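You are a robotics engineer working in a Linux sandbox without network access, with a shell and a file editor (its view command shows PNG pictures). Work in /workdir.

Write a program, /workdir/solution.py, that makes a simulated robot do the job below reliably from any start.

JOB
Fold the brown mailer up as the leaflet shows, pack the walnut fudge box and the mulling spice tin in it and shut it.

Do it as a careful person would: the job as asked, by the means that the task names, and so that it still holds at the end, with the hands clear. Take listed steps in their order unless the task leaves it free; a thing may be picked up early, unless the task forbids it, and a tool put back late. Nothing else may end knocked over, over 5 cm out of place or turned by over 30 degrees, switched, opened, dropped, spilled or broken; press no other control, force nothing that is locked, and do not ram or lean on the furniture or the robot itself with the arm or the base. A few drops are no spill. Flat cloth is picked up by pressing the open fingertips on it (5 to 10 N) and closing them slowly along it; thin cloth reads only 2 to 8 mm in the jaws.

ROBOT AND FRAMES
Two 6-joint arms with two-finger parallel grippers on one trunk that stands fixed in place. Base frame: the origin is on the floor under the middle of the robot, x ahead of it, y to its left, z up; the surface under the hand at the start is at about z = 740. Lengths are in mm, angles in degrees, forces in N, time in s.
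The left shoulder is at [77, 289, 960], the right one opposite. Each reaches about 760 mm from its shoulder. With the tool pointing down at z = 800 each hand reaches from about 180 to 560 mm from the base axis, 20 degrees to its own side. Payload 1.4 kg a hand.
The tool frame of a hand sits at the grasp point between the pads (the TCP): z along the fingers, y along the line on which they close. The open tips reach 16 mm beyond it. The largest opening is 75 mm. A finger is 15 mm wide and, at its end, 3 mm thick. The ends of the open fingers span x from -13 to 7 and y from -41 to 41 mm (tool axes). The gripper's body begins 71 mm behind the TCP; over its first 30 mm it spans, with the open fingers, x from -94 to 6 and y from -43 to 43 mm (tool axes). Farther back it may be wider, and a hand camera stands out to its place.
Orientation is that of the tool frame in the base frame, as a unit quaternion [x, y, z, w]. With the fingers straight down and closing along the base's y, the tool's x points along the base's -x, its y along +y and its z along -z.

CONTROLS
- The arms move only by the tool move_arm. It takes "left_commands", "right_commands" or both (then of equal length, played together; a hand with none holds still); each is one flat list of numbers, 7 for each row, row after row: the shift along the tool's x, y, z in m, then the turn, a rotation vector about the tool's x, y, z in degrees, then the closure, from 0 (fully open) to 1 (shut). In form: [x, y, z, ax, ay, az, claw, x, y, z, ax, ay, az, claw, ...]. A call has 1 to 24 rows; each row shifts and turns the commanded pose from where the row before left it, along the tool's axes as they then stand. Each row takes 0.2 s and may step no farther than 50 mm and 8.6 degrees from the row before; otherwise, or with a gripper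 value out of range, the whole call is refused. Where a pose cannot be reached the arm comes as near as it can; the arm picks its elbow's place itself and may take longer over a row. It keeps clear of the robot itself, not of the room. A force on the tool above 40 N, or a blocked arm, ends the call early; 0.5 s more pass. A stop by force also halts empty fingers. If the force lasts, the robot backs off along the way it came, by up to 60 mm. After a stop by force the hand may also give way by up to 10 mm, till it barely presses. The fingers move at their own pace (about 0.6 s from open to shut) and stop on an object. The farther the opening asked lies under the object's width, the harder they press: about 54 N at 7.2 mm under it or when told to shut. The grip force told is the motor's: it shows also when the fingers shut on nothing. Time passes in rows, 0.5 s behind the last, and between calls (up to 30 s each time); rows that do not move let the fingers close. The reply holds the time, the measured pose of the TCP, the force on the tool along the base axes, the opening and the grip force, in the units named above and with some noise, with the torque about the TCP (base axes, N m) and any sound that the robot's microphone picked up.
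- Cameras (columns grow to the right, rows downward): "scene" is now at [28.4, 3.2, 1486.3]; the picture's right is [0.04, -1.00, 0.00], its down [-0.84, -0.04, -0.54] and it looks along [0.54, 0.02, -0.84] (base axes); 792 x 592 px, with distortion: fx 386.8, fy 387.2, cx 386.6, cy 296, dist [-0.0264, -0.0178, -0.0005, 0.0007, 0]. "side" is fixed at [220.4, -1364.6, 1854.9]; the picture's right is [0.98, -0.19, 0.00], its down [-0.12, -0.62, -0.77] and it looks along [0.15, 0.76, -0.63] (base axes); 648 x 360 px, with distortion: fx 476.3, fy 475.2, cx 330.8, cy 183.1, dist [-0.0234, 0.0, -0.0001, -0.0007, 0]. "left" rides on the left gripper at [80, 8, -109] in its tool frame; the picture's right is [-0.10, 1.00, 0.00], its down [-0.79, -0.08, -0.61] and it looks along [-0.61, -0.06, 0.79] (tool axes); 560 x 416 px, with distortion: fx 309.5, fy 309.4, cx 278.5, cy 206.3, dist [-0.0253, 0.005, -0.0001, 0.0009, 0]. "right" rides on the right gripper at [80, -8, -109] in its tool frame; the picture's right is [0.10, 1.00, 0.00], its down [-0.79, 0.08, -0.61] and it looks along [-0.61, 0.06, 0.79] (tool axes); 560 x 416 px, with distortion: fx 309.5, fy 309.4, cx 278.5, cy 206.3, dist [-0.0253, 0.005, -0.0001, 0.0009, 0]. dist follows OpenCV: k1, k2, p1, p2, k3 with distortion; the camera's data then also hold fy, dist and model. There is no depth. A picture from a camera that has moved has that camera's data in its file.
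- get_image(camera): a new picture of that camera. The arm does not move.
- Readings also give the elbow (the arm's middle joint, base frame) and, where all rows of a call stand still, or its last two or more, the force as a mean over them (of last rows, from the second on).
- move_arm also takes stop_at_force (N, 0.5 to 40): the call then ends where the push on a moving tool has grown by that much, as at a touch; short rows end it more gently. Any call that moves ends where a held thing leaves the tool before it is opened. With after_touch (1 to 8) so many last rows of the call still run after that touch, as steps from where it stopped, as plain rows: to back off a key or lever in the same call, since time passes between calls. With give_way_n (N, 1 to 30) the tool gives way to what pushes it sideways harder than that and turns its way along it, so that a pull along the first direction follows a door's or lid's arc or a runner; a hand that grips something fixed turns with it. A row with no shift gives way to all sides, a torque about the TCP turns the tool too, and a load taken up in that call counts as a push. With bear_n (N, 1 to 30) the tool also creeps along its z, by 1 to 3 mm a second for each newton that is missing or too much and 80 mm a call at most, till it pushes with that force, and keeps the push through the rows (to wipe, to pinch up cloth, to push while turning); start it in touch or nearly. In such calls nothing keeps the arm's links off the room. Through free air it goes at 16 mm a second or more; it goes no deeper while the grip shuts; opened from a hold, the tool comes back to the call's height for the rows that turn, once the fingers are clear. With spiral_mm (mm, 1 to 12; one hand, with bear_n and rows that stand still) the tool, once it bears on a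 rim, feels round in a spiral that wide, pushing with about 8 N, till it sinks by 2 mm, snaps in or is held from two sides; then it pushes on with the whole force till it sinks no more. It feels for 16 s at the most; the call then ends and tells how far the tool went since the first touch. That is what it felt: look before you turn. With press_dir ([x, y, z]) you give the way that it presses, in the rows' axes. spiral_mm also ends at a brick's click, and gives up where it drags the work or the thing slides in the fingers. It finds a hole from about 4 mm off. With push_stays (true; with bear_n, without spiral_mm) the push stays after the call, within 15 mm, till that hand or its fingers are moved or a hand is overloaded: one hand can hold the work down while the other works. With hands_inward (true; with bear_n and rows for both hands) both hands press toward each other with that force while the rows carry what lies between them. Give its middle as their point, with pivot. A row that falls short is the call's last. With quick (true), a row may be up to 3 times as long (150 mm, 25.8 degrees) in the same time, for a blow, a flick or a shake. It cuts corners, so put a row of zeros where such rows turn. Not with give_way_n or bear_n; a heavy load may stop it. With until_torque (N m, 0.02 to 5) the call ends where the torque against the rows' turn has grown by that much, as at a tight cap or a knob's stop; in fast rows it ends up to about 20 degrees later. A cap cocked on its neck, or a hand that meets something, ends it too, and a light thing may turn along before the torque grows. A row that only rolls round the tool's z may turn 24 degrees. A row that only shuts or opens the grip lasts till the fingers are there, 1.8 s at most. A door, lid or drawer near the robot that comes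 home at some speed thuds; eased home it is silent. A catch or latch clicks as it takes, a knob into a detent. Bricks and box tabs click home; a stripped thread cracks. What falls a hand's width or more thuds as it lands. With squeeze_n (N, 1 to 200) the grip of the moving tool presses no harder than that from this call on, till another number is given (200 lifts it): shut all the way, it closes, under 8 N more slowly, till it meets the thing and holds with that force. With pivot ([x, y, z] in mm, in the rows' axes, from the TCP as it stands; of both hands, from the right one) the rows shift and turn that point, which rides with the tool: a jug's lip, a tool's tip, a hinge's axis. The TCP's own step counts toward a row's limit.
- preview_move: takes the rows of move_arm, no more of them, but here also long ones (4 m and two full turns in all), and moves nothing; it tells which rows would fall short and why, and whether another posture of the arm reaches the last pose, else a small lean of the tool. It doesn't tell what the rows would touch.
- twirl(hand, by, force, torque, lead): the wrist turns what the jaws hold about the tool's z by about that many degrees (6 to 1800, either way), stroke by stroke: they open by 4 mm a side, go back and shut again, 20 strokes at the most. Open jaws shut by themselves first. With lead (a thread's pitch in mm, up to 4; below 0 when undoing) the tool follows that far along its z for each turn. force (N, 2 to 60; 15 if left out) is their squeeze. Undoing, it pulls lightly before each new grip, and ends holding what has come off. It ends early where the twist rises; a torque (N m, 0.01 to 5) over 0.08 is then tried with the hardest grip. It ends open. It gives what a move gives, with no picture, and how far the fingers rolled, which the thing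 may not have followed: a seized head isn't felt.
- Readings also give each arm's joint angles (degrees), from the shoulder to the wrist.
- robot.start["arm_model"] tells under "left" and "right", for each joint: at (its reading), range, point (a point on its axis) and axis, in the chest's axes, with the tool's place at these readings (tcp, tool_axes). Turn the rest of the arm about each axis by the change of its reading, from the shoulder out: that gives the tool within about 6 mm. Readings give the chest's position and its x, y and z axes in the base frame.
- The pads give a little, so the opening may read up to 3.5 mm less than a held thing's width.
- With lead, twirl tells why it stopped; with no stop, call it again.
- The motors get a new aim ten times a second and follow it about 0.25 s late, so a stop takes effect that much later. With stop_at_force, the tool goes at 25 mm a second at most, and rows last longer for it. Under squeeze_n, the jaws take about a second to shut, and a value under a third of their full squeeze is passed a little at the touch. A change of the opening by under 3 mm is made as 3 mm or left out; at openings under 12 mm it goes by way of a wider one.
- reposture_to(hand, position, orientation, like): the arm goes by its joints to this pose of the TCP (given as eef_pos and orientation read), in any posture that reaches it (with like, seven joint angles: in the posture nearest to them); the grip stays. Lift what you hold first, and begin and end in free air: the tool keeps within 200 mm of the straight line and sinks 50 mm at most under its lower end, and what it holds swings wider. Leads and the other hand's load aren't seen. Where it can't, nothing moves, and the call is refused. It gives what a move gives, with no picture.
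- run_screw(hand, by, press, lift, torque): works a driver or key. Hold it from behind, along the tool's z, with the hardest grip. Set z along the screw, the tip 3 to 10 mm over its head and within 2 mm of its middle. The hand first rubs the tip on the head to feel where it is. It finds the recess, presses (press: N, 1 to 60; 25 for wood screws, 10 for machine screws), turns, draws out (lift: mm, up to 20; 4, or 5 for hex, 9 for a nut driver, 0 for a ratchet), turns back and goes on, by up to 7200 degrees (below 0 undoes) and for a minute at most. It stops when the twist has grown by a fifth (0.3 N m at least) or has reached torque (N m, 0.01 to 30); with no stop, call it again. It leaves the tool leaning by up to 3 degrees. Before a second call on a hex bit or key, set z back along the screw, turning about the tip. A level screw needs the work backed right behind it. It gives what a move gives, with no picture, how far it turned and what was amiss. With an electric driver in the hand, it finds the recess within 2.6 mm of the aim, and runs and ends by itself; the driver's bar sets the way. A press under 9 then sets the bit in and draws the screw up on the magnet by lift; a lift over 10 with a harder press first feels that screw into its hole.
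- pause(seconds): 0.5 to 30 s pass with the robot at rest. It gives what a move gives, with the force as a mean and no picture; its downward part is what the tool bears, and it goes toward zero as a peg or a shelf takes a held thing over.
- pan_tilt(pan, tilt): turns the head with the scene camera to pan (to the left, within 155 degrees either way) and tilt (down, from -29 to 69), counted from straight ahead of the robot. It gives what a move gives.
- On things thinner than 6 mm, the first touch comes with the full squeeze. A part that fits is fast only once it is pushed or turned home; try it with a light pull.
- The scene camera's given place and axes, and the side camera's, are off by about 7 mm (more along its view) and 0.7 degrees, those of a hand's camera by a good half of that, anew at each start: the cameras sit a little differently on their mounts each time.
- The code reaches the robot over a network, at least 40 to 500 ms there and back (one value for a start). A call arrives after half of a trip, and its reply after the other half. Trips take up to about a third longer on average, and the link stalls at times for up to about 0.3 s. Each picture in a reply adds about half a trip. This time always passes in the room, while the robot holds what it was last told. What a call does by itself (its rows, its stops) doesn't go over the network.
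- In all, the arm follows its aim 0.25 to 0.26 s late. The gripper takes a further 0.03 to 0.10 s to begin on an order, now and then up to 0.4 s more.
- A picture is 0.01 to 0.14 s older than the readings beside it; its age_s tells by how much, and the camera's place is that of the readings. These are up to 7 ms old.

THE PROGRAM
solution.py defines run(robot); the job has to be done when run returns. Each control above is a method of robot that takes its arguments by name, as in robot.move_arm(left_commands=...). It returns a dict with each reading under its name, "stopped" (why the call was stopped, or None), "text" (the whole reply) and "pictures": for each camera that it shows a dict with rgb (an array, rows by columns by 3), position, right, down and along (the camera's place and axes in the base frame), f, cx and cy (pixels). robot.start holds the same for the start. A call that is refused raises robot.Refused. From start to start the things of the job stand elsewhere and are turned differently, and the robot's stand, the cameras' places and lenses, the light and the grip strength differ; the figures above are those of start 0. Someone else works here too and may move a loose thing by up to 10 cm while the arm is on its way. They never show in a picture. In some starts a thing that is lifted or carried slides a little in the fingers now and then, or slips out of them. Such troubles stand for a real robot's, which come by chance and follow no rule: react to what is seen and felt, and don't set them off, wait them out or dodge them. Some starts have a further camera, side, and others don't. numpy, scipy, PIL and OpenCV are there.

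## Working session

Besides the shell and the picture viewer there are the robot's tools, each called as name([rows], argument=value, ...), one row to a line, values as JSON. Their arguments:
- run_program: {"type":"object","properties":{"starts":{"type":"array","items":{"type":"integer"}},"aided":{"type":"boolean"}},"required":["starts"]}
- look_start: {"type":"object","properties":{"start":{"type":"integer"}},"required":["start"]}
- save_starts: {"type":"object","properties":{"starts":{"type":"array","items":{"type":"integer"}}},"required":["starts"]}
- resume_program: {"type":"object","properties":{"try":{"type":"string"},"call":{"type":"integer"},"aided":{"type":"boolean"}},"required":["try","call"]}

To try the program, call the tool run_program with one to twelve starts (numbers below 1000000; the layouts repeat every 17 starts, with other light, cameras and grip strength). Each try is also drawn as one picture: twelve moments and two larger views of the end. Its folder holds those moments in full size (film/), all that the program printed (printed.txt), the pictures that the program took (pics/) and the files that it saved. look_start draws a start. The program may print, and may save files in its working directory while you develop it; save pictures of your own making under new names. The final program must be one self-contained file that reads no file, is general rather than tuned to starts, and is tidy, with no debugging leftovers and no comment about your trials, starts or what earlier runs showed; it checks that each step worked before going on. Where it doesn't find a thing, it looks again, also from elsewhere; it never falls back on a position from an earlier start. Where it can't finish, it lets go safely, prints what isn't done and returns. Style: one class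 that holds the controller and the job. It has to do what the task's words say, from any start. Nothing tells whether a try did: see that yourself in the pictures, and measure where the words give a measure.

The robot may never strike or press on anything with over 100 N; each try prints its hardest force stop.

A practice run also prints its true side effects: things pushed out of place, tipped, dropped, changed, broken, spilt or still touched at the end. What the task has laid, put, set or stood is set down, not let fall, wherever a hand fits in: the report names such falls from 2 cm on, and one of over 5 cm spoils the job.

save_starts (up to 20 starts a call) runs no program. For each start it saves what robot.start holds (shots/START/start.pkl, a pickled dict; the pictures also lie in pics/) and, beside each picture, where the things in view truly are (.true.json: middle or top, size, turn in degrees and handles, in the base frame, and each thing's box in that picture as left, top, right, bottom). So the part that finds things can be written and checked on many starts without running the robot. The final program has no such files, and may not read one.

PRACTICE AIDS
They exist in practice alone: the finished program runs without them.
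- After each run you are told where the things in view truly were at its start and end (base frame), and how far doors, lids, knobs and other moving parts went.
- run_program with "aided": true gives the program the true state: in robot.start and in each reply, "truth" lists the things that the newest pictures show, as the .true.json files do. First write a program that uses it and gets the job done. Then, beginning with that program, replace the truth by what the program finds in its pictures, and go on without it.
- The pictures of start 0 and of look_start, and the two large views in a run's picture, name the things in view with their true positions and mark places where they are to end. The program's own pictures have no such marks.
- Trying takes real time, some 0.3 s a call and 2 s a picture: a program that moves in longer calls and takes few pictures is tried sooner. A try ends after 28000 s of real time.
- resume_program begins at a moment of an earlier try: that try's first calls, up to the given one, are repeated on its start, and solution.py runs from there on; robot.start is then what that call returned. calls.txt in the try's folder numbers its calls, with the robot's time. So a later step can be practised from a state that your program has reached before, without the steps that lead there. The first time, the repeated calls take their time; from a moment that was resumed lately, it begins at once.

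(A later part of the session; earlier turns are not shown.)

View /workdir/tmp/ov0.png

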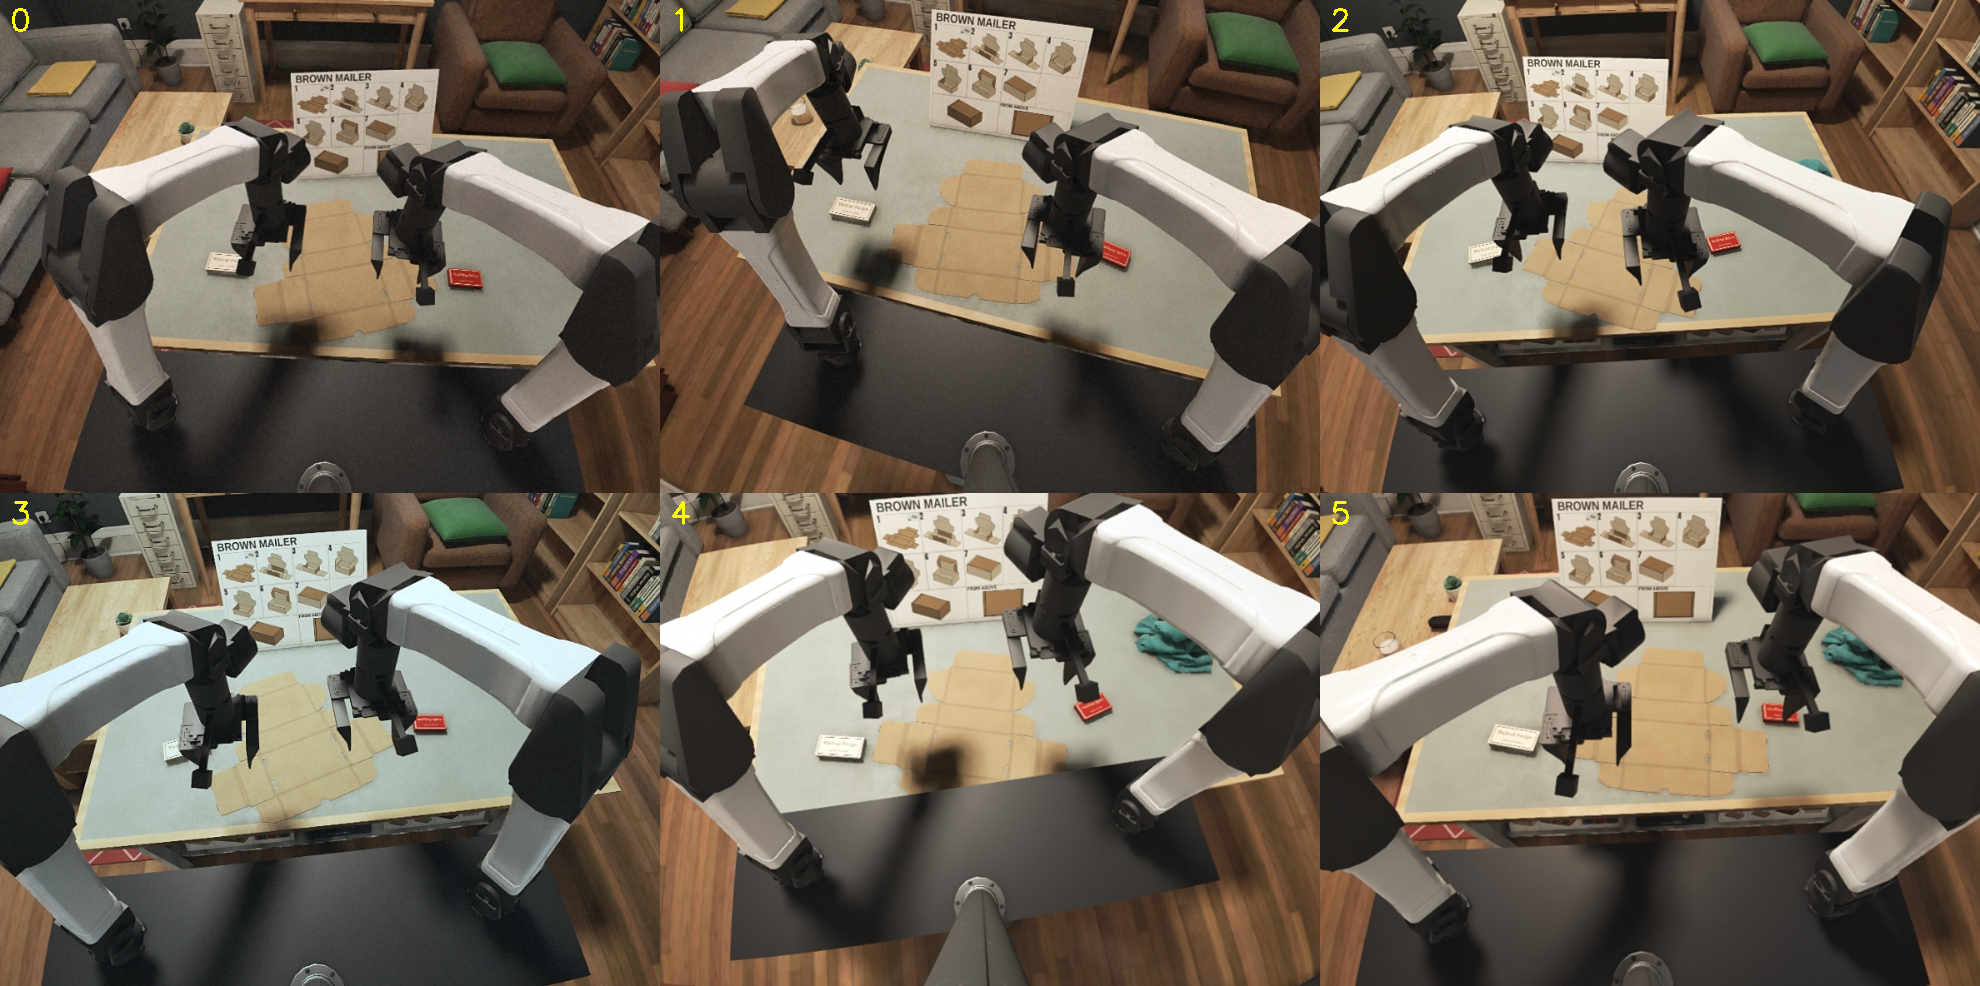

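View /workdir/tmp/ov1.png

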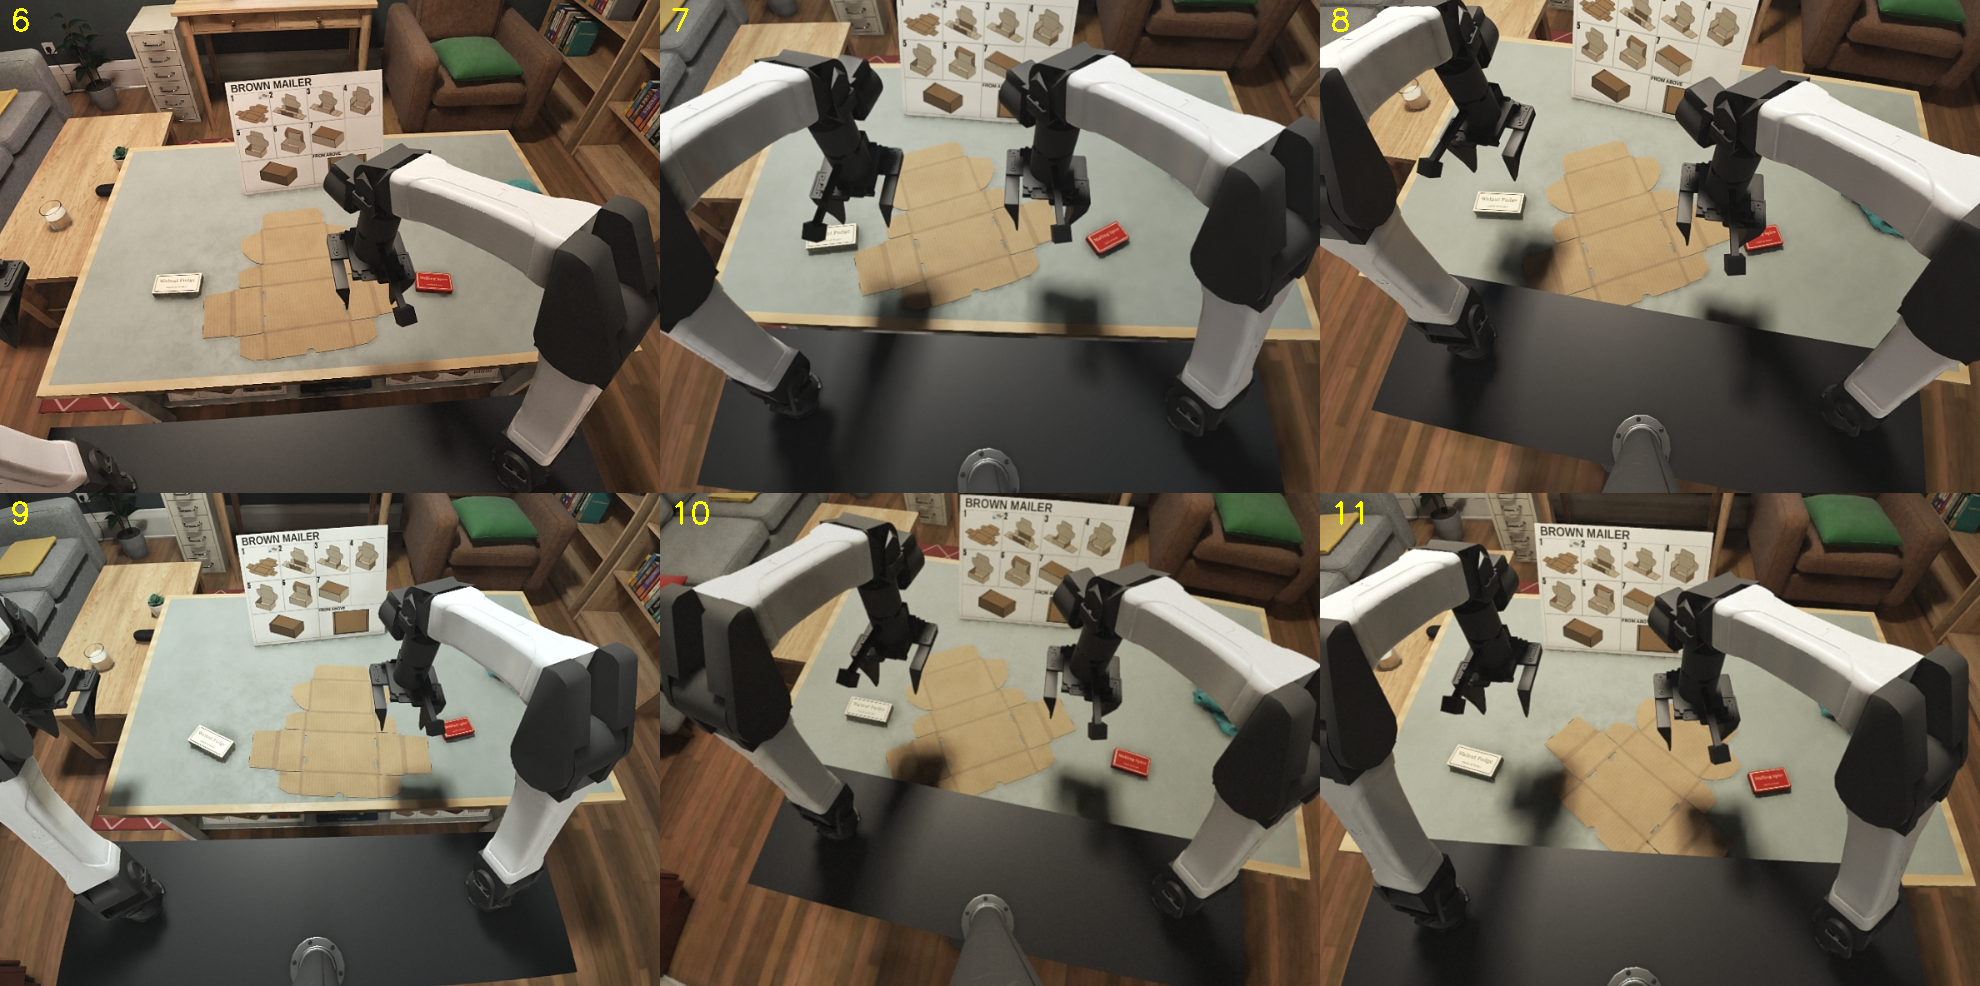

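View /workdir/tmp/ov2.png

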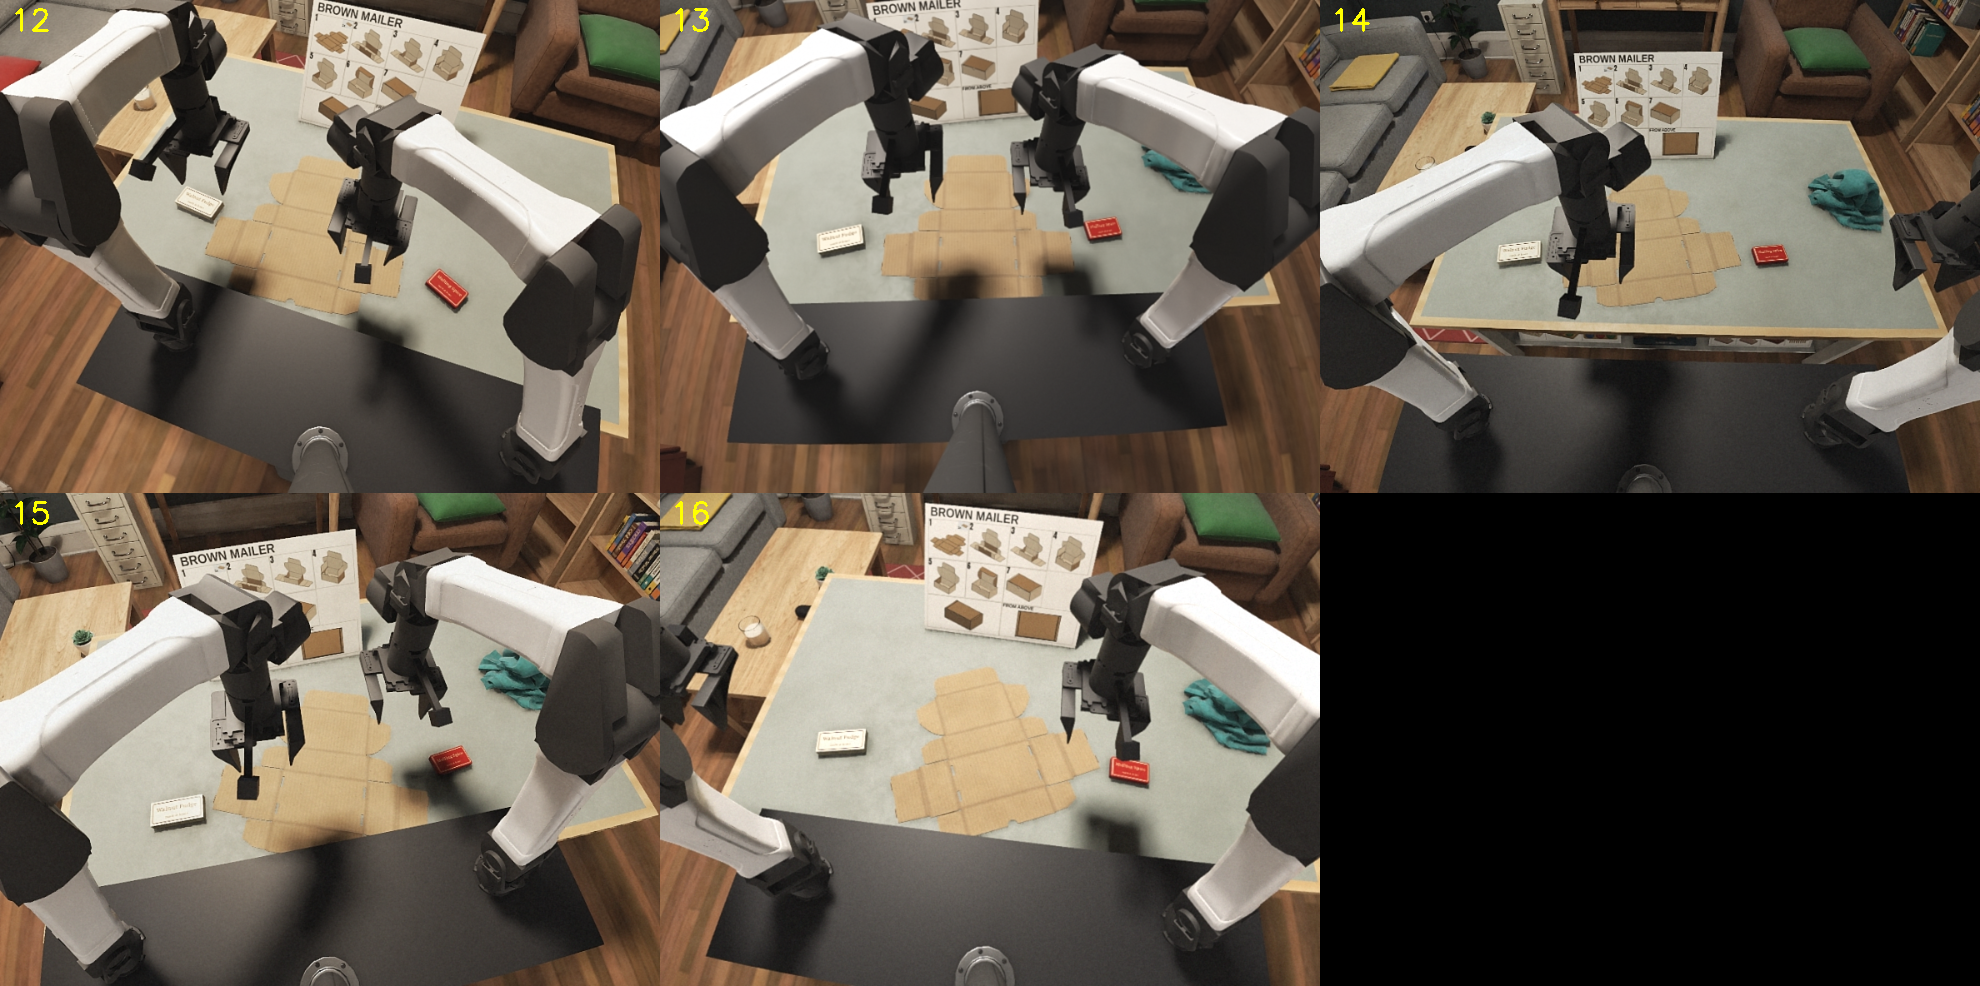

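```bash
cd /workdir; python3 -c "
import json,pickle,cv2,numpy as np
for i in [9,16]:
    th={}
    for c in ['scene','side','left','right']:
        d=json.load(open(f'shots/{i}/pics/000_{c}.true.json'))
        for t in d['things']: th[t['name']]=t
    m=th['brown mailer']; a=np.radians(m['yaw']+90); R=np.array([[np.cos(a),np.sin(a)],[-np.sin(a),np.cos(a)]]); c=np.array(m['centre'][:2])
    for n,t in sorted(th.items()):
        if 'moves' in t:
            f=lambda p: np.round(R@(np.array(p[:2])-c),0)
            print(n, f(t['centre']), 'piv',f(t['pivot']), [f(h) for h in t.get('handles',[])], t['shut_open'], np.round(R@np.array(t['axis'][:2]),1))
s=pickle.load(open('shots/16/start.pkl','rb')); p=s['pictures']['scene']
def ray(p,u,v):
    K=np.array([[p['f'],0,p['cx']],[0,p['fy'],p['cy']],[0,0,1]]); n=cv2.undistortPoints(np.array([[[u,v]]],float),K,p['dist'])[0,0]
    return p['right']*n[0]+p['down']*n[1]+p['along']
def hit(p,u,v,z=740):
    d=ray(p,u,v); return p['position']+d*(z-p['position'][2])/d[2]
print(hit(p,(925-660)*1.2,(628-493)*1.2),hit(p,(1078-660)*1.2,(645-493)*1.2))
print(hit(p,(763-660)*1.2,(810-493)*1.2,920),hit(p,(1200-660)*1.2,(863-493)*1.2,920))
im=cv2.imread('shots/16/pics/000_scene.png')[0:200,300:550]; cv2.imwrite('tmp/a.png',cv2.resize(im,None,fx=5,fy=5,interpolation=cv2.INTER_CUBIC))
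"
```

```text
brown mailer back wall [90.  0.] piv [58.  0.] [] [90.0, 0.0] [-0. -1.]
brown mailer front wall [-90.  -0.] piv [-59.  -0.] [] [90.0, 0.0] [0. 1.]
brown mailer left back ear [ 89. 121.] piv [91. 95.] [array([ 84., 141.])] [90.0, 0.0] [ 1. -0.]
brown mailer left front ear [-90. 121.] piv [-92.  95.] [array([-86., 141.])] [90.0, 0.0] [ 1. -0.]
brown mailer left outer wall [ -0. 129.] piv [-1. 98.] [] [90.0, 0.0] [ 1. -0.]
brown mailer lid [179.  -0.] piv [121.  -1.] [] [90.0, 0.0] [-0. -1.]
brown mailer right back ear [  89. -121.] piv [ 91. -95.] [array([  85., -142.])] [90.0, 0.0] [-1.  0.]
brown mailer right front ear [ -90. -122.] piv [-92. -96.] [array([ -85., -142.])] [90.0, 0.0] [-1.  0.]
brown mailer right inner wall [  -0. -199.] piv [  -0. -168.] [array([  -0., -223.])] [90.0, 0.0] [-1.  0.]
brown mailer right lid wing [ 180. -111.] piv [177. -87.] [array([ 192., -133.])] [90.0, 0.0] [-1.  0.]
brown mailer right outer wall [   0. -130.] piv [ -0. -98.] [] [90.0, 0.0] [-1.  0.]
brown mailer right wall top [  -0. -165.] piv [  -1. -161.] [] [90.0, 0.0] [-1.  0.]
brown mailer back wall [91.  0.] piv [60. -0.] [] [90.0, 0.0] [-0. -1.]
brown mailer front wall [-90.   0.] piv [-58.   1.] [] [90.0, 0.0] [0. 1.]
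brown mailer left back ear [ 91. 121.] piv [92. 94.] [array([ 86., 142.])] [90.0, 0.0] [ 1. -0.]
brown mailer left front ear [-88. 122.] piv [-90.  96.] [array([-84., 142.])] [90.0, 0.0] [ 1. -0.]
brown mailer left outer wall [  1. 130.] piv [ 1. 99.] [] [90.0, 0.0] [ 1. -0.]
brown mailer lid [180.  -0.] piv [123.   0.] [] [90.0, 0.0] [-0. -1.]
brown mailer right back ear [  90. -122.] piv [ 91. -95.] [array([  85., -142.])] [90.0, 0.0] [-1.  0.]
brown mailer right front ear [ -89. -121.] piv [-91. -94.] [array([ -85., -141.])] [90.0, 0.0] [-1.  0.]
brown mailer right inner wall [   0. -199.] piv [   0. -168.] [array([  -0., -223.])] [90.0, 0.0] [-1.  0.]
brown mailer right lid wing [ 180. -110.] piv [178. -87.] [array([ 192., -134.])] [90.0, 0.0] [-1.  0.]
brown mailer right outer wall [   0. -129.] piv [  1. -98.] [] [90.0, 0.0] [-1.  0.]
brown mailer right wall top [  -0. -165.] piv [   0. -161.] [] [90.0, 0.0] [-1.  0.]
[745.97827357 265.46882168 740.        ] [ 737.35756926 -164.68599235  740.        ]
[141.93603256 385.57787596 920.        ] [ 147.89495206 -310.04099831  920.        ]
```

View /workdir/tmp/a.png

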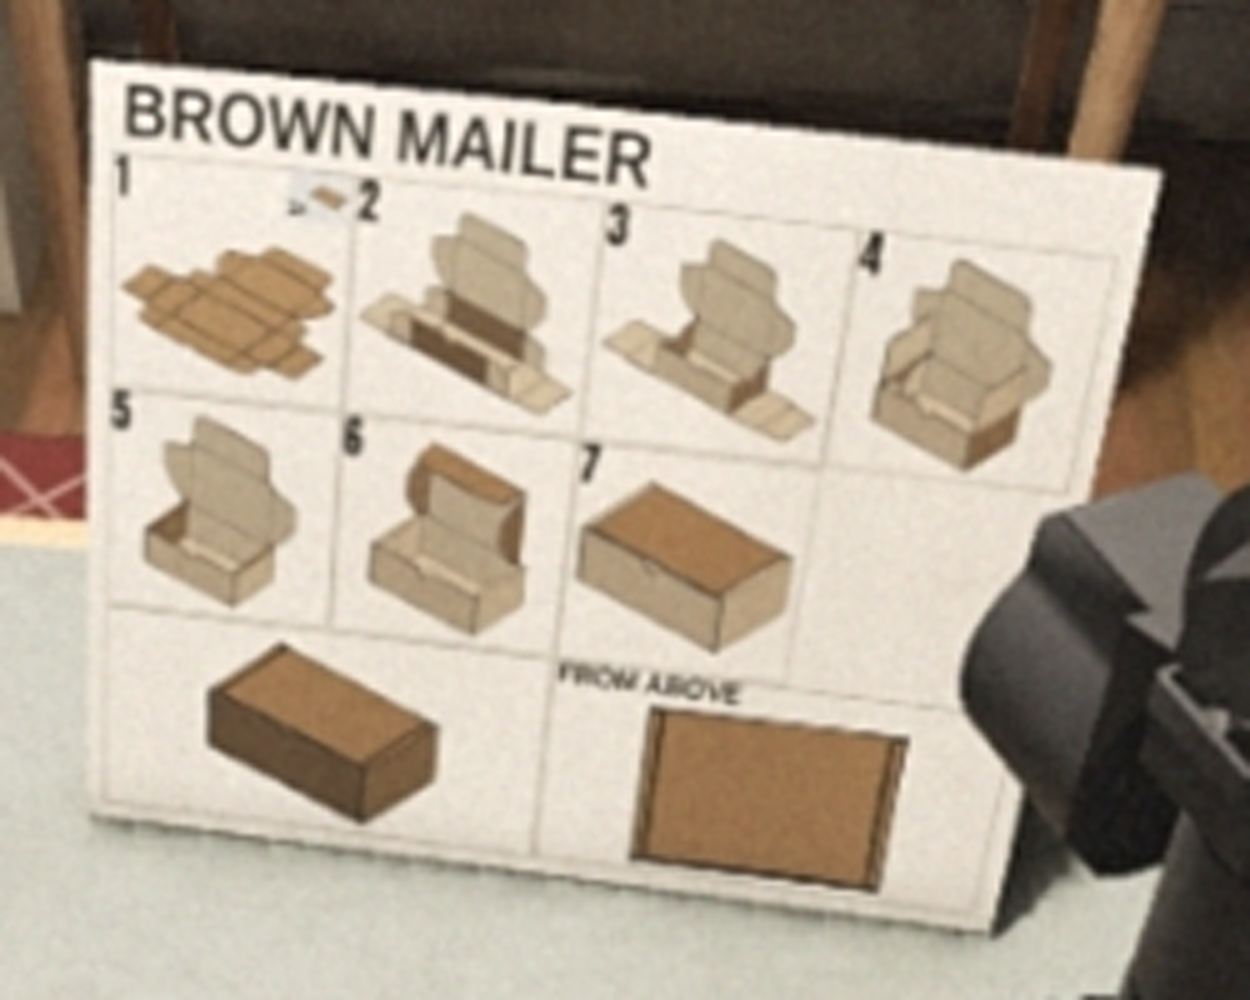

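```bash
cd /workdir; cat > solution.py <<'EOF'
import numpy as np, pickle, time
from scipy.spatial.transform import Rotation as Rot
def run(robot):
    st=robot.start
    print([k for k in dir(robot) if not k.startswith('_')])
    print(st.get('truth') is not None, type(st.get('truth')))
    cmd={h:(np.array(st[h+'_eef_pos'],float),Rot.from_quat(st[h+'_orientation'])) for h in ('left','right')}
    def rows(h,p,R,n,g=0):
        p0,R0=cmd[h]; out=[]; rv=(R0.inv()*R).as_rotvec(); pp,Rp=p0,R0
        for i in range(1,n+1):
            pi=p0+(np.array(p)-p0)*i/n; Ri=R0*Rot.from_rotvec(rv*i/n)
            out+=list(Rp.inv().apply(pi-pp)/1000)+list(np.degrees((Rp.inv()*Ri).as_rotvec()))+[g]; pp,Rp=pi,Ri
        cmd[h]=(np.array(p,float),R); return [float(x) for x in out]
    D=Rot.from_quat([0,1,0,0])
    def show(r):
        print(r['text']); print('pics',list(r.get('pictures',{})), 'cmd',{h:cmd[h][0] for h in cmd}); print()
    r=robot.move_arm(left_commands=rows('left',[300,400,1000],D,10),right_commands=rows('right',[300,-400,1000],D,10)); show(r)
    print(list(r))
    r=robot.move_arm(left_commands=[0]*7,right_commands=[0]*7); show(r)
    r=robot.move_arm(left_commands=[0]*7,right_commands=[0]*7); show(r)
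    r=robot.get_image(camera='scene'); show(r)
    r=robot.move_arm(left_commands=rows('left',[620,50,1000],Rot.from_euler('y',-35,degrees=True)*D,12)); show(r)
    r=robot.get_image(camera='left')
    r=robot.move_arm(left_commands=rows('left',[480,60,900],Rot.from_euler('y',30,degrees=True)*D,12)); show(r)
    r=robot.get_image(camera='left')
    r=robot.move_arm(left_commands=rows('left',[330,130,830],Rot.from_euler('y',30,degrees=True)*D,8)); show(r)
    r=robot.get_image(camera='left')
    r=robot.move_arm(left_commands=rows('left',[400,60,900],D,8),right_commands=rows('right',[400,-100,900],Rot.from_euler('z',90,degrees=True)*Rot.from_euler('y',-30,degrees=True)*D,8) if 0 else rows('right',[400,-200,900],D,8)); show(r)
    r=robot.move_arm(right_commands=rows('right',[400,-80,900],Rot.from_euler('z',90,degrees=True)*Rot.from_euler('y',-40,degrees=True)*D,16)); show(r)
    r=robot.get_image(camera='right')
    r=robot.get_image(camera='scene')
    r=robot.preview_move(left_commands=[0,0,0.5,0,0,0,0]); print(r)
EOF
```

```text
(no output)
```

run_program(starts=[9], aided=true)

```text
start 9: the program ran to its end; ended at 17 s after 15 calls; force stops 0; side effects: none; picture: runs/002_start9/film.png
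truly, at the start (base frame, mm): brown mailer middle [405.0, -68.0, 741.0], turned -94.0 degrees; walnut fudge box middle [436.0, 265.0, 750.0], turned -119.0 degrees; brown mailer inside top [409.0, -68.0, 743.0], turned -94.0 degrees; mulling spice tin middle [462.0, -382.0, 749.0], turned -77.0 degrees; brown mailer right outer wall middle [396.0, -198.0, 741.0], turned to -0.0 degrees (shut 90.0, open 0.0); brown mailer right front ear middle [307.0, -183.0, 741.0], turned to -0.0 degrees (shut 90.0, open 0.0); brown mailer right wall top middle [393.0, -233.0, 741.0], turned to 0.0 degrees (shut 90.0, open 0.0); brown mailer right inner wall middle [391.0, -267.0, 741.0], turned to 0.0 degrees (shut 90.0, open 0.0); brown mailer front wall middle [315.0, -62.0, 741.0], turned to 0.0 degrees (shut 90.0, open 0.0); brown mailer right back ear middle [485.0, -195.0, 741.0], turned to 0.0 degrees (shut 90.0, open 0.0); brown mailer back wall middle [495.0, -74.0, 741.0], turned to -0.0 degrees (shut 90.0, open 0.0); brown mailer right lid wing middle [577.0, -191.0, 741.0], turned to 0.0 degrees (shut 90.0, open 0.0); brown mailer left front ear middle [324.0, 59.0, 741.0], turned to -0.0 degrees (shut 90.0, open 0.0); brown mailer left outer wall middle [414.0, 61.0, 741.0], turned to -0.0 degrees (shut 90.0, open 0.0); brown mailer lid middle [584.0, -81.0, 741.0], turned to -0.0 degrees (shut 90.0, open 0.0); brown mailer left back ear middle [502.0, 47.0, 741.0], turned to 0.0 degrees (shut 90.0, open 0.0)
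truly, at the end (base frame, mm): brown mailer middle [405.0, -68.0, 741.0], turned -94.0 degrees; walnut fudge box middle [436.0, 265.0, 750.0], turned -119.0 degrees; brown mailer inside top [409.0, -68.0, 743.0], turned -94.0 degrees; mulling spice tin middle [462.0, -382.0, 749.0], turned -77.0 degrees; brown mailer front wall middle [315.0, -62.0, 741.0], turned to 0.0 degrees (shut 90.0, open 0.0); brown mailer back wall middle [495.0, -74.0, 741.0], turned to -0.0 degrees (shut 90.0, open 0.0); brown mailer right outer wall middle [396.0, -198.0, 741.0], turned to -0.0 degrees (shut 90.0, open 0.0); brown mailer left back ear middle [502.0, 47.0, 741.0], turned to 0.0 degrees (shut 90.0, open 0.0); brown mailer left inner wall middle [418.0, 130.0, 741.0], turned to 0.0 degrees (shut 90.0, open 0.0); brown mailer left wall top middle [416.0, 96.0, 741.0], turned to 0.0 degrees (shut 90.0, open 0.0); brown mailer right front ear middle [307.0, -183.0, 741.0], turned to -0.0 degrees (shut 90.0, open 0.0); brown mailer right back ear middle [485.0, -195.0, 741.0], turned to 0.0 degrees (shut 90.0, open 0.0); brown mailer left outer wall middle [414.0, 61.0, 741.0], turned to -0.0 degrees (shut 90.0, open 0.0); brown mailer right wall top middle [393.0, -233.0, 741.0], turned to 0.0 degrees (shut 90.0, open 0.0); brown mailer left lid wing middle [592.0, 29.0, 741.0], turned to 0.0 degrees (shut 90.0, open 0.0); brown mailer left front ear middle [324.0, 59.0, 741.0], turned to -0.0 degrees (shut 90.0, open 0.0)
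truly, parts that move: brown mailer right outer wall turns from 90 (shut) to 0 (open) degrees: -0 at the start, -0 to -0 on the way, -0 at the end; brown mailer right front ear turns from 90 (shut) to 0 (open) degrees: -0 at the start, -0 to -0 on the way, -0 at the end; brown mailer right wall top turns from 90 (shut) to 0 (open) degrees: 0 at the start, 0 to 0 on the way, 0 at the end; brown mailer right inner wall turns from 90 (shut) to 0 (open) degrees: 0 at the start, 0 to 0 on the way, 0 at the end; brown mailer front wall turns from 90 (shut) to 0 (open) degrees: 0 at the start, 0 to 0 on the way, 0 at the end; brown mailer right back ear turns from 90 (shut) to 0 (open) degrees: 0 at the start, 0 to 0 on the way, 0 at the end; brown mailer back wall turns from 90 (shut) to 0 (open) degrees: -0 at the start, -0 to -0 on the way, -0 at the end; brown mailer right lid wing turns from 90 (shut) to 0 (open) degrees: 0 at the start, 0 to 0 on the way, 0 at the end
.0]}, {'name': 'brown mailer front wall', 'centre': [315.0, -62.0, 741.0], 'moves': 'turns', 'axis': [0.07, 1.0, 0.0], 'pivot': [346.0, -64.0, 741.0], 'now': 0.0, 'shut_open': [90.0, 0.0]}, {'name': 'brown mailer back wall', 'centre': [495.0, -74.0, 741.0], 'moves': 'turns', 'axis': [-0.07, -1.0, 0.0], 'pivot': [463.0, -72.0, 741.0], 'now': -0.0, 'shut_open': [90.0, 0.0]}, {'name': 'brown mailer right outer wall', 'centre': [396.0, -198.0, 741.0], 'moves': 'turns', 'axis': [-1.0, 0.07, 0.0], 'pivot': [398.0, -166.0, 741.0], 'now': -0.0, 'shut_open': [90.0, 0.0]}, {'name': 'brown mailer left back ear', 'centre': [502.0, 47.0, 741.0], 'handles': [[499.0, 67.0, 741.0]], 'moves': 'turns', 'axis': [1.0, -0.07, 0.0], 'pivot': [502.0, 20.0, 741.0], 'now': 0.0, 'shut_open': [90.0, 0.0]}, {'name': 'brown mailer left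 inner wall', 'centre': [418.0, 130.0, 741.0], 'handles': [[420.0, 154.0, 741.0]], 'moves': 'turns', 'axis': [1.0, -0.07, 0.0], 'pivot': [416.0, 99.0, 741.0], 'now': 0.0, 'shut_open': [90.0, 0.0]}, {'name': 'brown mailer left wall top', 'centre': [416.0, 96.0, 741.0], 'moves': 'turns', 'axis': [1.0, -0.07, 0.0], 'pivot': [416.0, 93.0, 741.0], 'now': 0.0, 'shut_open': [90.0, 0.0]}, {'name': 'brown mailer right front ear', 'centre': [307.0, -183.0, 741.0], 'handles': [[310.0, -204.0, 741.0]], 'moves': 'turns', 'axis': [-1.0, 0.07, 0.0], 'pivot': [307.0, -157.0, 741.0], 'now': -0.0, 'shut_open': [90.0, 0.0]}, {'name': 'brown mailer right back ear', 'centre': [485.0, -195.0, 741.0], 'handles': [[480.0, -216.0, 741.0]], 'moves': 'turns', 'axis': [-1.0, 0.07, 0.0], 'pivot': [489.0, -169.0, 741.0], 'now': 0.0, 'shut_open': [90.0, 0.0]}, {'name': 'brown mailer left outer wall', 'centre': [414.0, 61.0, 741.0], 'moves': 'turns', 'axis': [1.0, -0.07, 0.0], 'pivot': [411.0, 30.0, 741.0], 'now': -0.0, 'shut_open': [90.0, 0.0]}, {'name': 'brown mailer right wall top', 'centre': [393.0, -233.0, 741.0], 'moves': 'turns', 'axis': [-1.0, 0.07, 0.0], 'pivot': [393.0, -229.0, 741.0], 'now': 0.0, 'shut_open': [90.0, 0.0]}, {'name': 'brown mailer left lid wing', 'centre': [592.0, 29.0, 741.0], 'handles': [[606.0, 51.0, 741.0]], 'moves': 'turns', 'axis': [1.0, -0.07, 0.0], 'pivot': [588.0, 6.0, 741.0], 'now': 0.0, 'shut_open': [90.0, 0.0]}, {'name': 'brown mailer left front ear', 'centre': [324.0, 59.0, 741.0], 'handles': [[329.0, 79.0, 741.0]], 'moves': 'turns', 'axis': [1.0, -0.07, 0.0], 'pivot': [320.0, 33.0, 741.0], 'now': -0.0, 'shut_open': [90.0, 0.0]}], 'pictures': {}}
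```

```bash
cd /workdir/runs/002_start9; ls -R . | head -50; cat calls.txt | cut -c1-200; grep -v -e 'chest' -e 'elbow' -e 'head' -e grasp_f -e moment printed.txt | cut -c1-420 | head -120
```

```text
.:
calls.txt
film
film.png
pics
printed.txt
solution.py

./film:
00_0s.png
01_0s.png
02_4s.png
03_4s.png
04_11s.png
05_11s.png
06_17s.png
07_17s.png
08_17s.png
09_17s.png
10_17s.png
11_17s.png

./pics:
000_left.json
000_left.png
000_right.json
000_right.png
000_scene.json
000_scene.png
000_side.json
000_side.png
004_scene.json
004_scene.png
006_left.json
006_left.png
008_left.json
008_left.png
011_left.json
011_left.png
015_right.json
015_right.png
016_scene.json
016_scene.png
1 2.6 s move_arm
2 3.5 s move_arm
3 4.3 s move_arm
4 4.4 s get_image
5 7.1 s move_arm
6 7.2 s get_image
7 8.2 s move_arm
8 8.3 s get_image
9 10.6 s move_arm
10 10.7 s get_image
11 13.0 s move_arm
12 16.9 s move_arm
13 17.0 s get_image
14 17.2 s get_image
15 17.4 s preview_move
['Refused', 'start']
True <class 'list'>
time_s: 2.6
left_eef_pos: [300.0, 400.7, 999.7]
left_orientation: [0.001, 1.0, 0.001, 0.001]
left_ft_force: [1.4, 0.9, -0.3]
left_width: 75.0
left_joint angles: [-19.5, 6.4, 0.0, 93.3, 80.2, 90.0, -19.6]
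right_eef_pos: [299.5, -400.3, 999.4]
right_orientation: [0.0, 1.0, -0.001, 0.001]
right_ft_force: [-2.1, 2.9, -0.5]
right_width: 75.0
right_joint angles: [-19.5, 6.2, 0.0, 93.6, 80.0, 90.1, -19.4]
left joints allow a turn about the tool's z of: [100.0, -140.0]
right joints allow a turn about the tool's z of: [140.0, -100.0]
pics [] cmd {'left': array([ 300.,  400., 1000.]), 'right': array([ 300., -400., 1000.])}

time_s: 3.5
left_eef_pos: [300.0, 400.7, 999.6]
left_orientation: [0.001, 1.0, 0.0, 0.0]
left_ft_force: [0.9, 1.4, 0.7]
left_mean force: [1.15, 0.67, -0.15]
left_width: 75.0
left_joint angles: [-19.5, 6.4, 0.0, 93.3, 80.2, 90.0, -19.6]
right_eef_pos: [299.7, -400.2, 999.4]
right_orientation: [0.0, 1.0, -0.001, 0.002]
right_ft_force: [-1.4, 0.8, -1.4]
right_mean force: [-1.4, 0.45, -0.48]
right_width: 75.0
right_joint angles: [-19.4, 6.2, 0.0, 93.6, 80.0, 90.1, -19.4]
left joints allow a turn about the tool's z of: [100.0, -140.0]
right joints allow a turn about the tool's z of: [140.0, -100.0]
pics [] cmd {'left': array([ 300.,  400., 1000.]), 'right': array([ 300., -400., 1000.])}

time_s: 4.3
left_eef_pos: [300.0, 400.7, 999.6]
left_orientation: [0.001, 1.0, 0.0, 0.0]
left_ft_force: [1.2, 1.0, -0.1]
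left_mean force: [1.16, 0.87, -0.16]
left_width: 75.0
left_joint angles: [-19.5, 6.4, 0.0, 93.3, 80.2, 90.0, -19.6]
right_eef_pos: [299.7, -400.2, 999.4]
right_orientation: [0.0, 1.0, -0.001, 0.002]
right_ft_force: [-0.9, 0.0, -0.3]
right_mean force: [-1.07, 0.85, -0.83]
right_width: 75.0
right_joint angles: [-19.4, 6.2, 0.0, 93.6, 80.0, 90.1, -19.4]
left joints allow a turn about the tool's z of: [100.0, -140.0]
right joints allow a turn about the tool's z of: [140.0, -100.0]
pics [] cmd {'left': array([ 300.,  400., 1000.]), 'right': array([ 300., -400., 1000.])}

taken
pics ['scene'] cmd {'left': array([ 300.,  400., 1000.]), 'right': array([ 300., -400., 1000.])}

time_s: 7.1
left_eef_pos: [557.7, 119.4, 1004.2]
left_orientation: [0.001, 0.968, -0.004, 0.25]
left_ft_force: [-2.1, 2.1, -0.5]
left_width: 75.0
left_joint angles: [21.5, 55.5, 0.0, 18.0, 79.1, 99.8, 19.0]
left hand out of reach, approached as far as the arm can: row 10 (row 10: the arm can't take that pose from this posture; short by 17.0 mm and 1.0 degrees)
right_eef_pos: [299.8, -400.1, 999.4]
right_orientation: [0.0, 1.0, -0.001, 0.002]
right_ft_force: [-0.3, 0.3, -0.1]
right_width: 75.0
right_joint angles: [-19.4, 6.2, 0.0, 93.6, 80.0, 90.0, -19.4]
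left joints allow a turn about the tool's z of: [0.0, -10.0]
pics [] cmd {'left': array([ 620.,   50., 1000.]), 'right': array([ 300., -400., 1000.])}

time_s: 8.2
left_eef_pos: [552.7, 121.2, 994.8]
left_orientation: [0.003, 0.973, -0.001, 0.232]
left_ft_force: [0.1, 0.5, -1.4]
left_width: 75.0
left_joint angles: [21.4, 55.1, 0.0, 20.6, 79.1, 99.4, 19.0]
left hand out of reach, approached as far as the arm can: row 1 (row 1: the arm can't take that pose from this posture; short by 11.0 mm and 4.0 degrees)
right_eef_pos: [299.8, -400.1, 999.4]
right_orientation: [0.0, 1.0, -0.001, 0.002]
right_ft_force: [-0.3, 0.0, -0.1]
right_width: 75.0
right_joint angles: [-19.4, 6.2, 0.0, 93.6, 80.0, 90.0, -19.4]
left joints allow a turn about the tool's z of: [0.0, 0.0]
pics [] cmd {'left': array([480.,  60., 900.]), 'right': array([ 300., -400., 1000.])}

time_s: 10.6
left_eef_pos: [530.4, 189.8, 836.2]
left_orientation: [-0.001, 0.971, -0.001, 0.238]
left_ft_force: [0.2, -0.4, 0.9]
left_width: 75.0
left_joint angles: [14.3, 37.5, 0.0, 89.4, 26.3, 96.5, 12.8]
right_eef_pos: [299.9, -400.1, 999.4]
right_orientation: [0.0, 1.0, -0.001, 0.002]
right_ft_force: [-1.4, -0.4, -1.2]
right_width: 75.0
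right_joint angles: [-19.4, 6.2, 0.0, 93.6, 80.0, 90.0, -19.4]
left joints allow a turn about the tool's z of: [130.0, -100.0]
pics [] cmd {'left': array([330., 130., 830.]), 'right': array([ 300., -400., 1000.])}

time_s: 13.0
left_eef_pos: [507.7, 120.2, 929.0]
left_orientation: [0.0, 0.88, 0.0, 0.475]
left_ft_force: [1.9, -0.7, -0.2]
left_width: 75.0
left_joint angles: [28.4, 16.1, 0.0, 114.2, -3.6, 113.5, 16.6]
right_eef_pos: [398.6, -198.1, 901.0]
right_orientation: [-0.003, 1.0, 0.006, 0.001]
right_ft_force: [-3.5, -1.5, -0.3]
right_width: 75.0
right_joint angles: [14.7, 28.9, 0.0, 86.2, 64.6, 89.4, 14.4]
left joints allow a turn about the tool's z of: [130.0, -100.0]
right joints allow a turn about the tool's z of: [100.0, -140.0]
pics [] cmd {'left': array([400.,  60., 900.]), 'right': array([ 400., -200.,  900.])}

time_s: 16.9
left_eef_pos: [507.6, 120.2, 929.0]
left_orientation: [0.0, 0.88, 0.0, 0.475]
left_ft_force: [0.1, 0.2, -0.2]
left_width: 75.0
left_joint angles: [28.4, 16.1, 0.0, 114.2, -3.6, 113.5, 16.6]
right_eef_pos: [400.1, -80.2, 900.9]
```

```bash
cd /workdir/runs/002_start9; tail -c 6000 printed.txt | grep -a -o "{'stopped.\{0,600\}" | head -2; grep -a "^{" printed.txt | cut -c1-500; python3 -c "
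import cv2,numpy as np
a=[cv2.resize(cv2.imread('pics/'+n+'.png'),None,fx=1.5,fy=1.5,interpolation=cv2.INTER_CUBIC) for n in ['006_left','008_left','011_left','015_right']]
cv2.imwrite('/workdir/tmp/a.png',np.vstack([np.hstack(a[:2]),np.hstack(a[2:])]))
"
```

```text
{'stopped': None, 'text': 'left hand would fall short: row 1 (row 1: the arm is stretched; short by 219.0 mm and 0.0 degrees; no clear posture reaches the last pose from here)', 'left hand would fall short': 'row 1 (row 1: the arm is stretched; short by 219.0 mm and 0.0 degrees; no clear posture reaches the last pose from here)', 'truth': [{'name': 'brown mailer', 'centre': [405.0, -68.0, 741.0], 'size': [196.0, 118.0, 3.0], 'yaw': -94.0, 'tilt': 0, 'foot_top_z': [740.0, 743.0]}, {'name': 'walnut fudge box', 'centre': [436.0, 265.0, 750.0], 'size': [110.0, 52.0, 20.0], 'yaw': -119.0, 'tilt': 0, 'foot_t
{'stopped': None, 'text': 'left hand would fall short: row 1 (row 1: the arm is stretched; short by 219.0 mm and 0.0 degrees; no clear posture reaches the last pose from here)', 'left hand would fall short': 'row 1 (row 1: the arm is stretched; short by 219.0 mm and 0.0 degrees; no clear posture reaches the last pose from here)', 'truth': [{'name': 'brown mailer', 'centre': [405.0, -68.0, 741.0], 'size': [196.0, 118.0, 3.0], 'yaw': -94.0, 'tilt': 0, 'foot_top_z': [740.0, 743.0]}, {'name': 'walnu
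```

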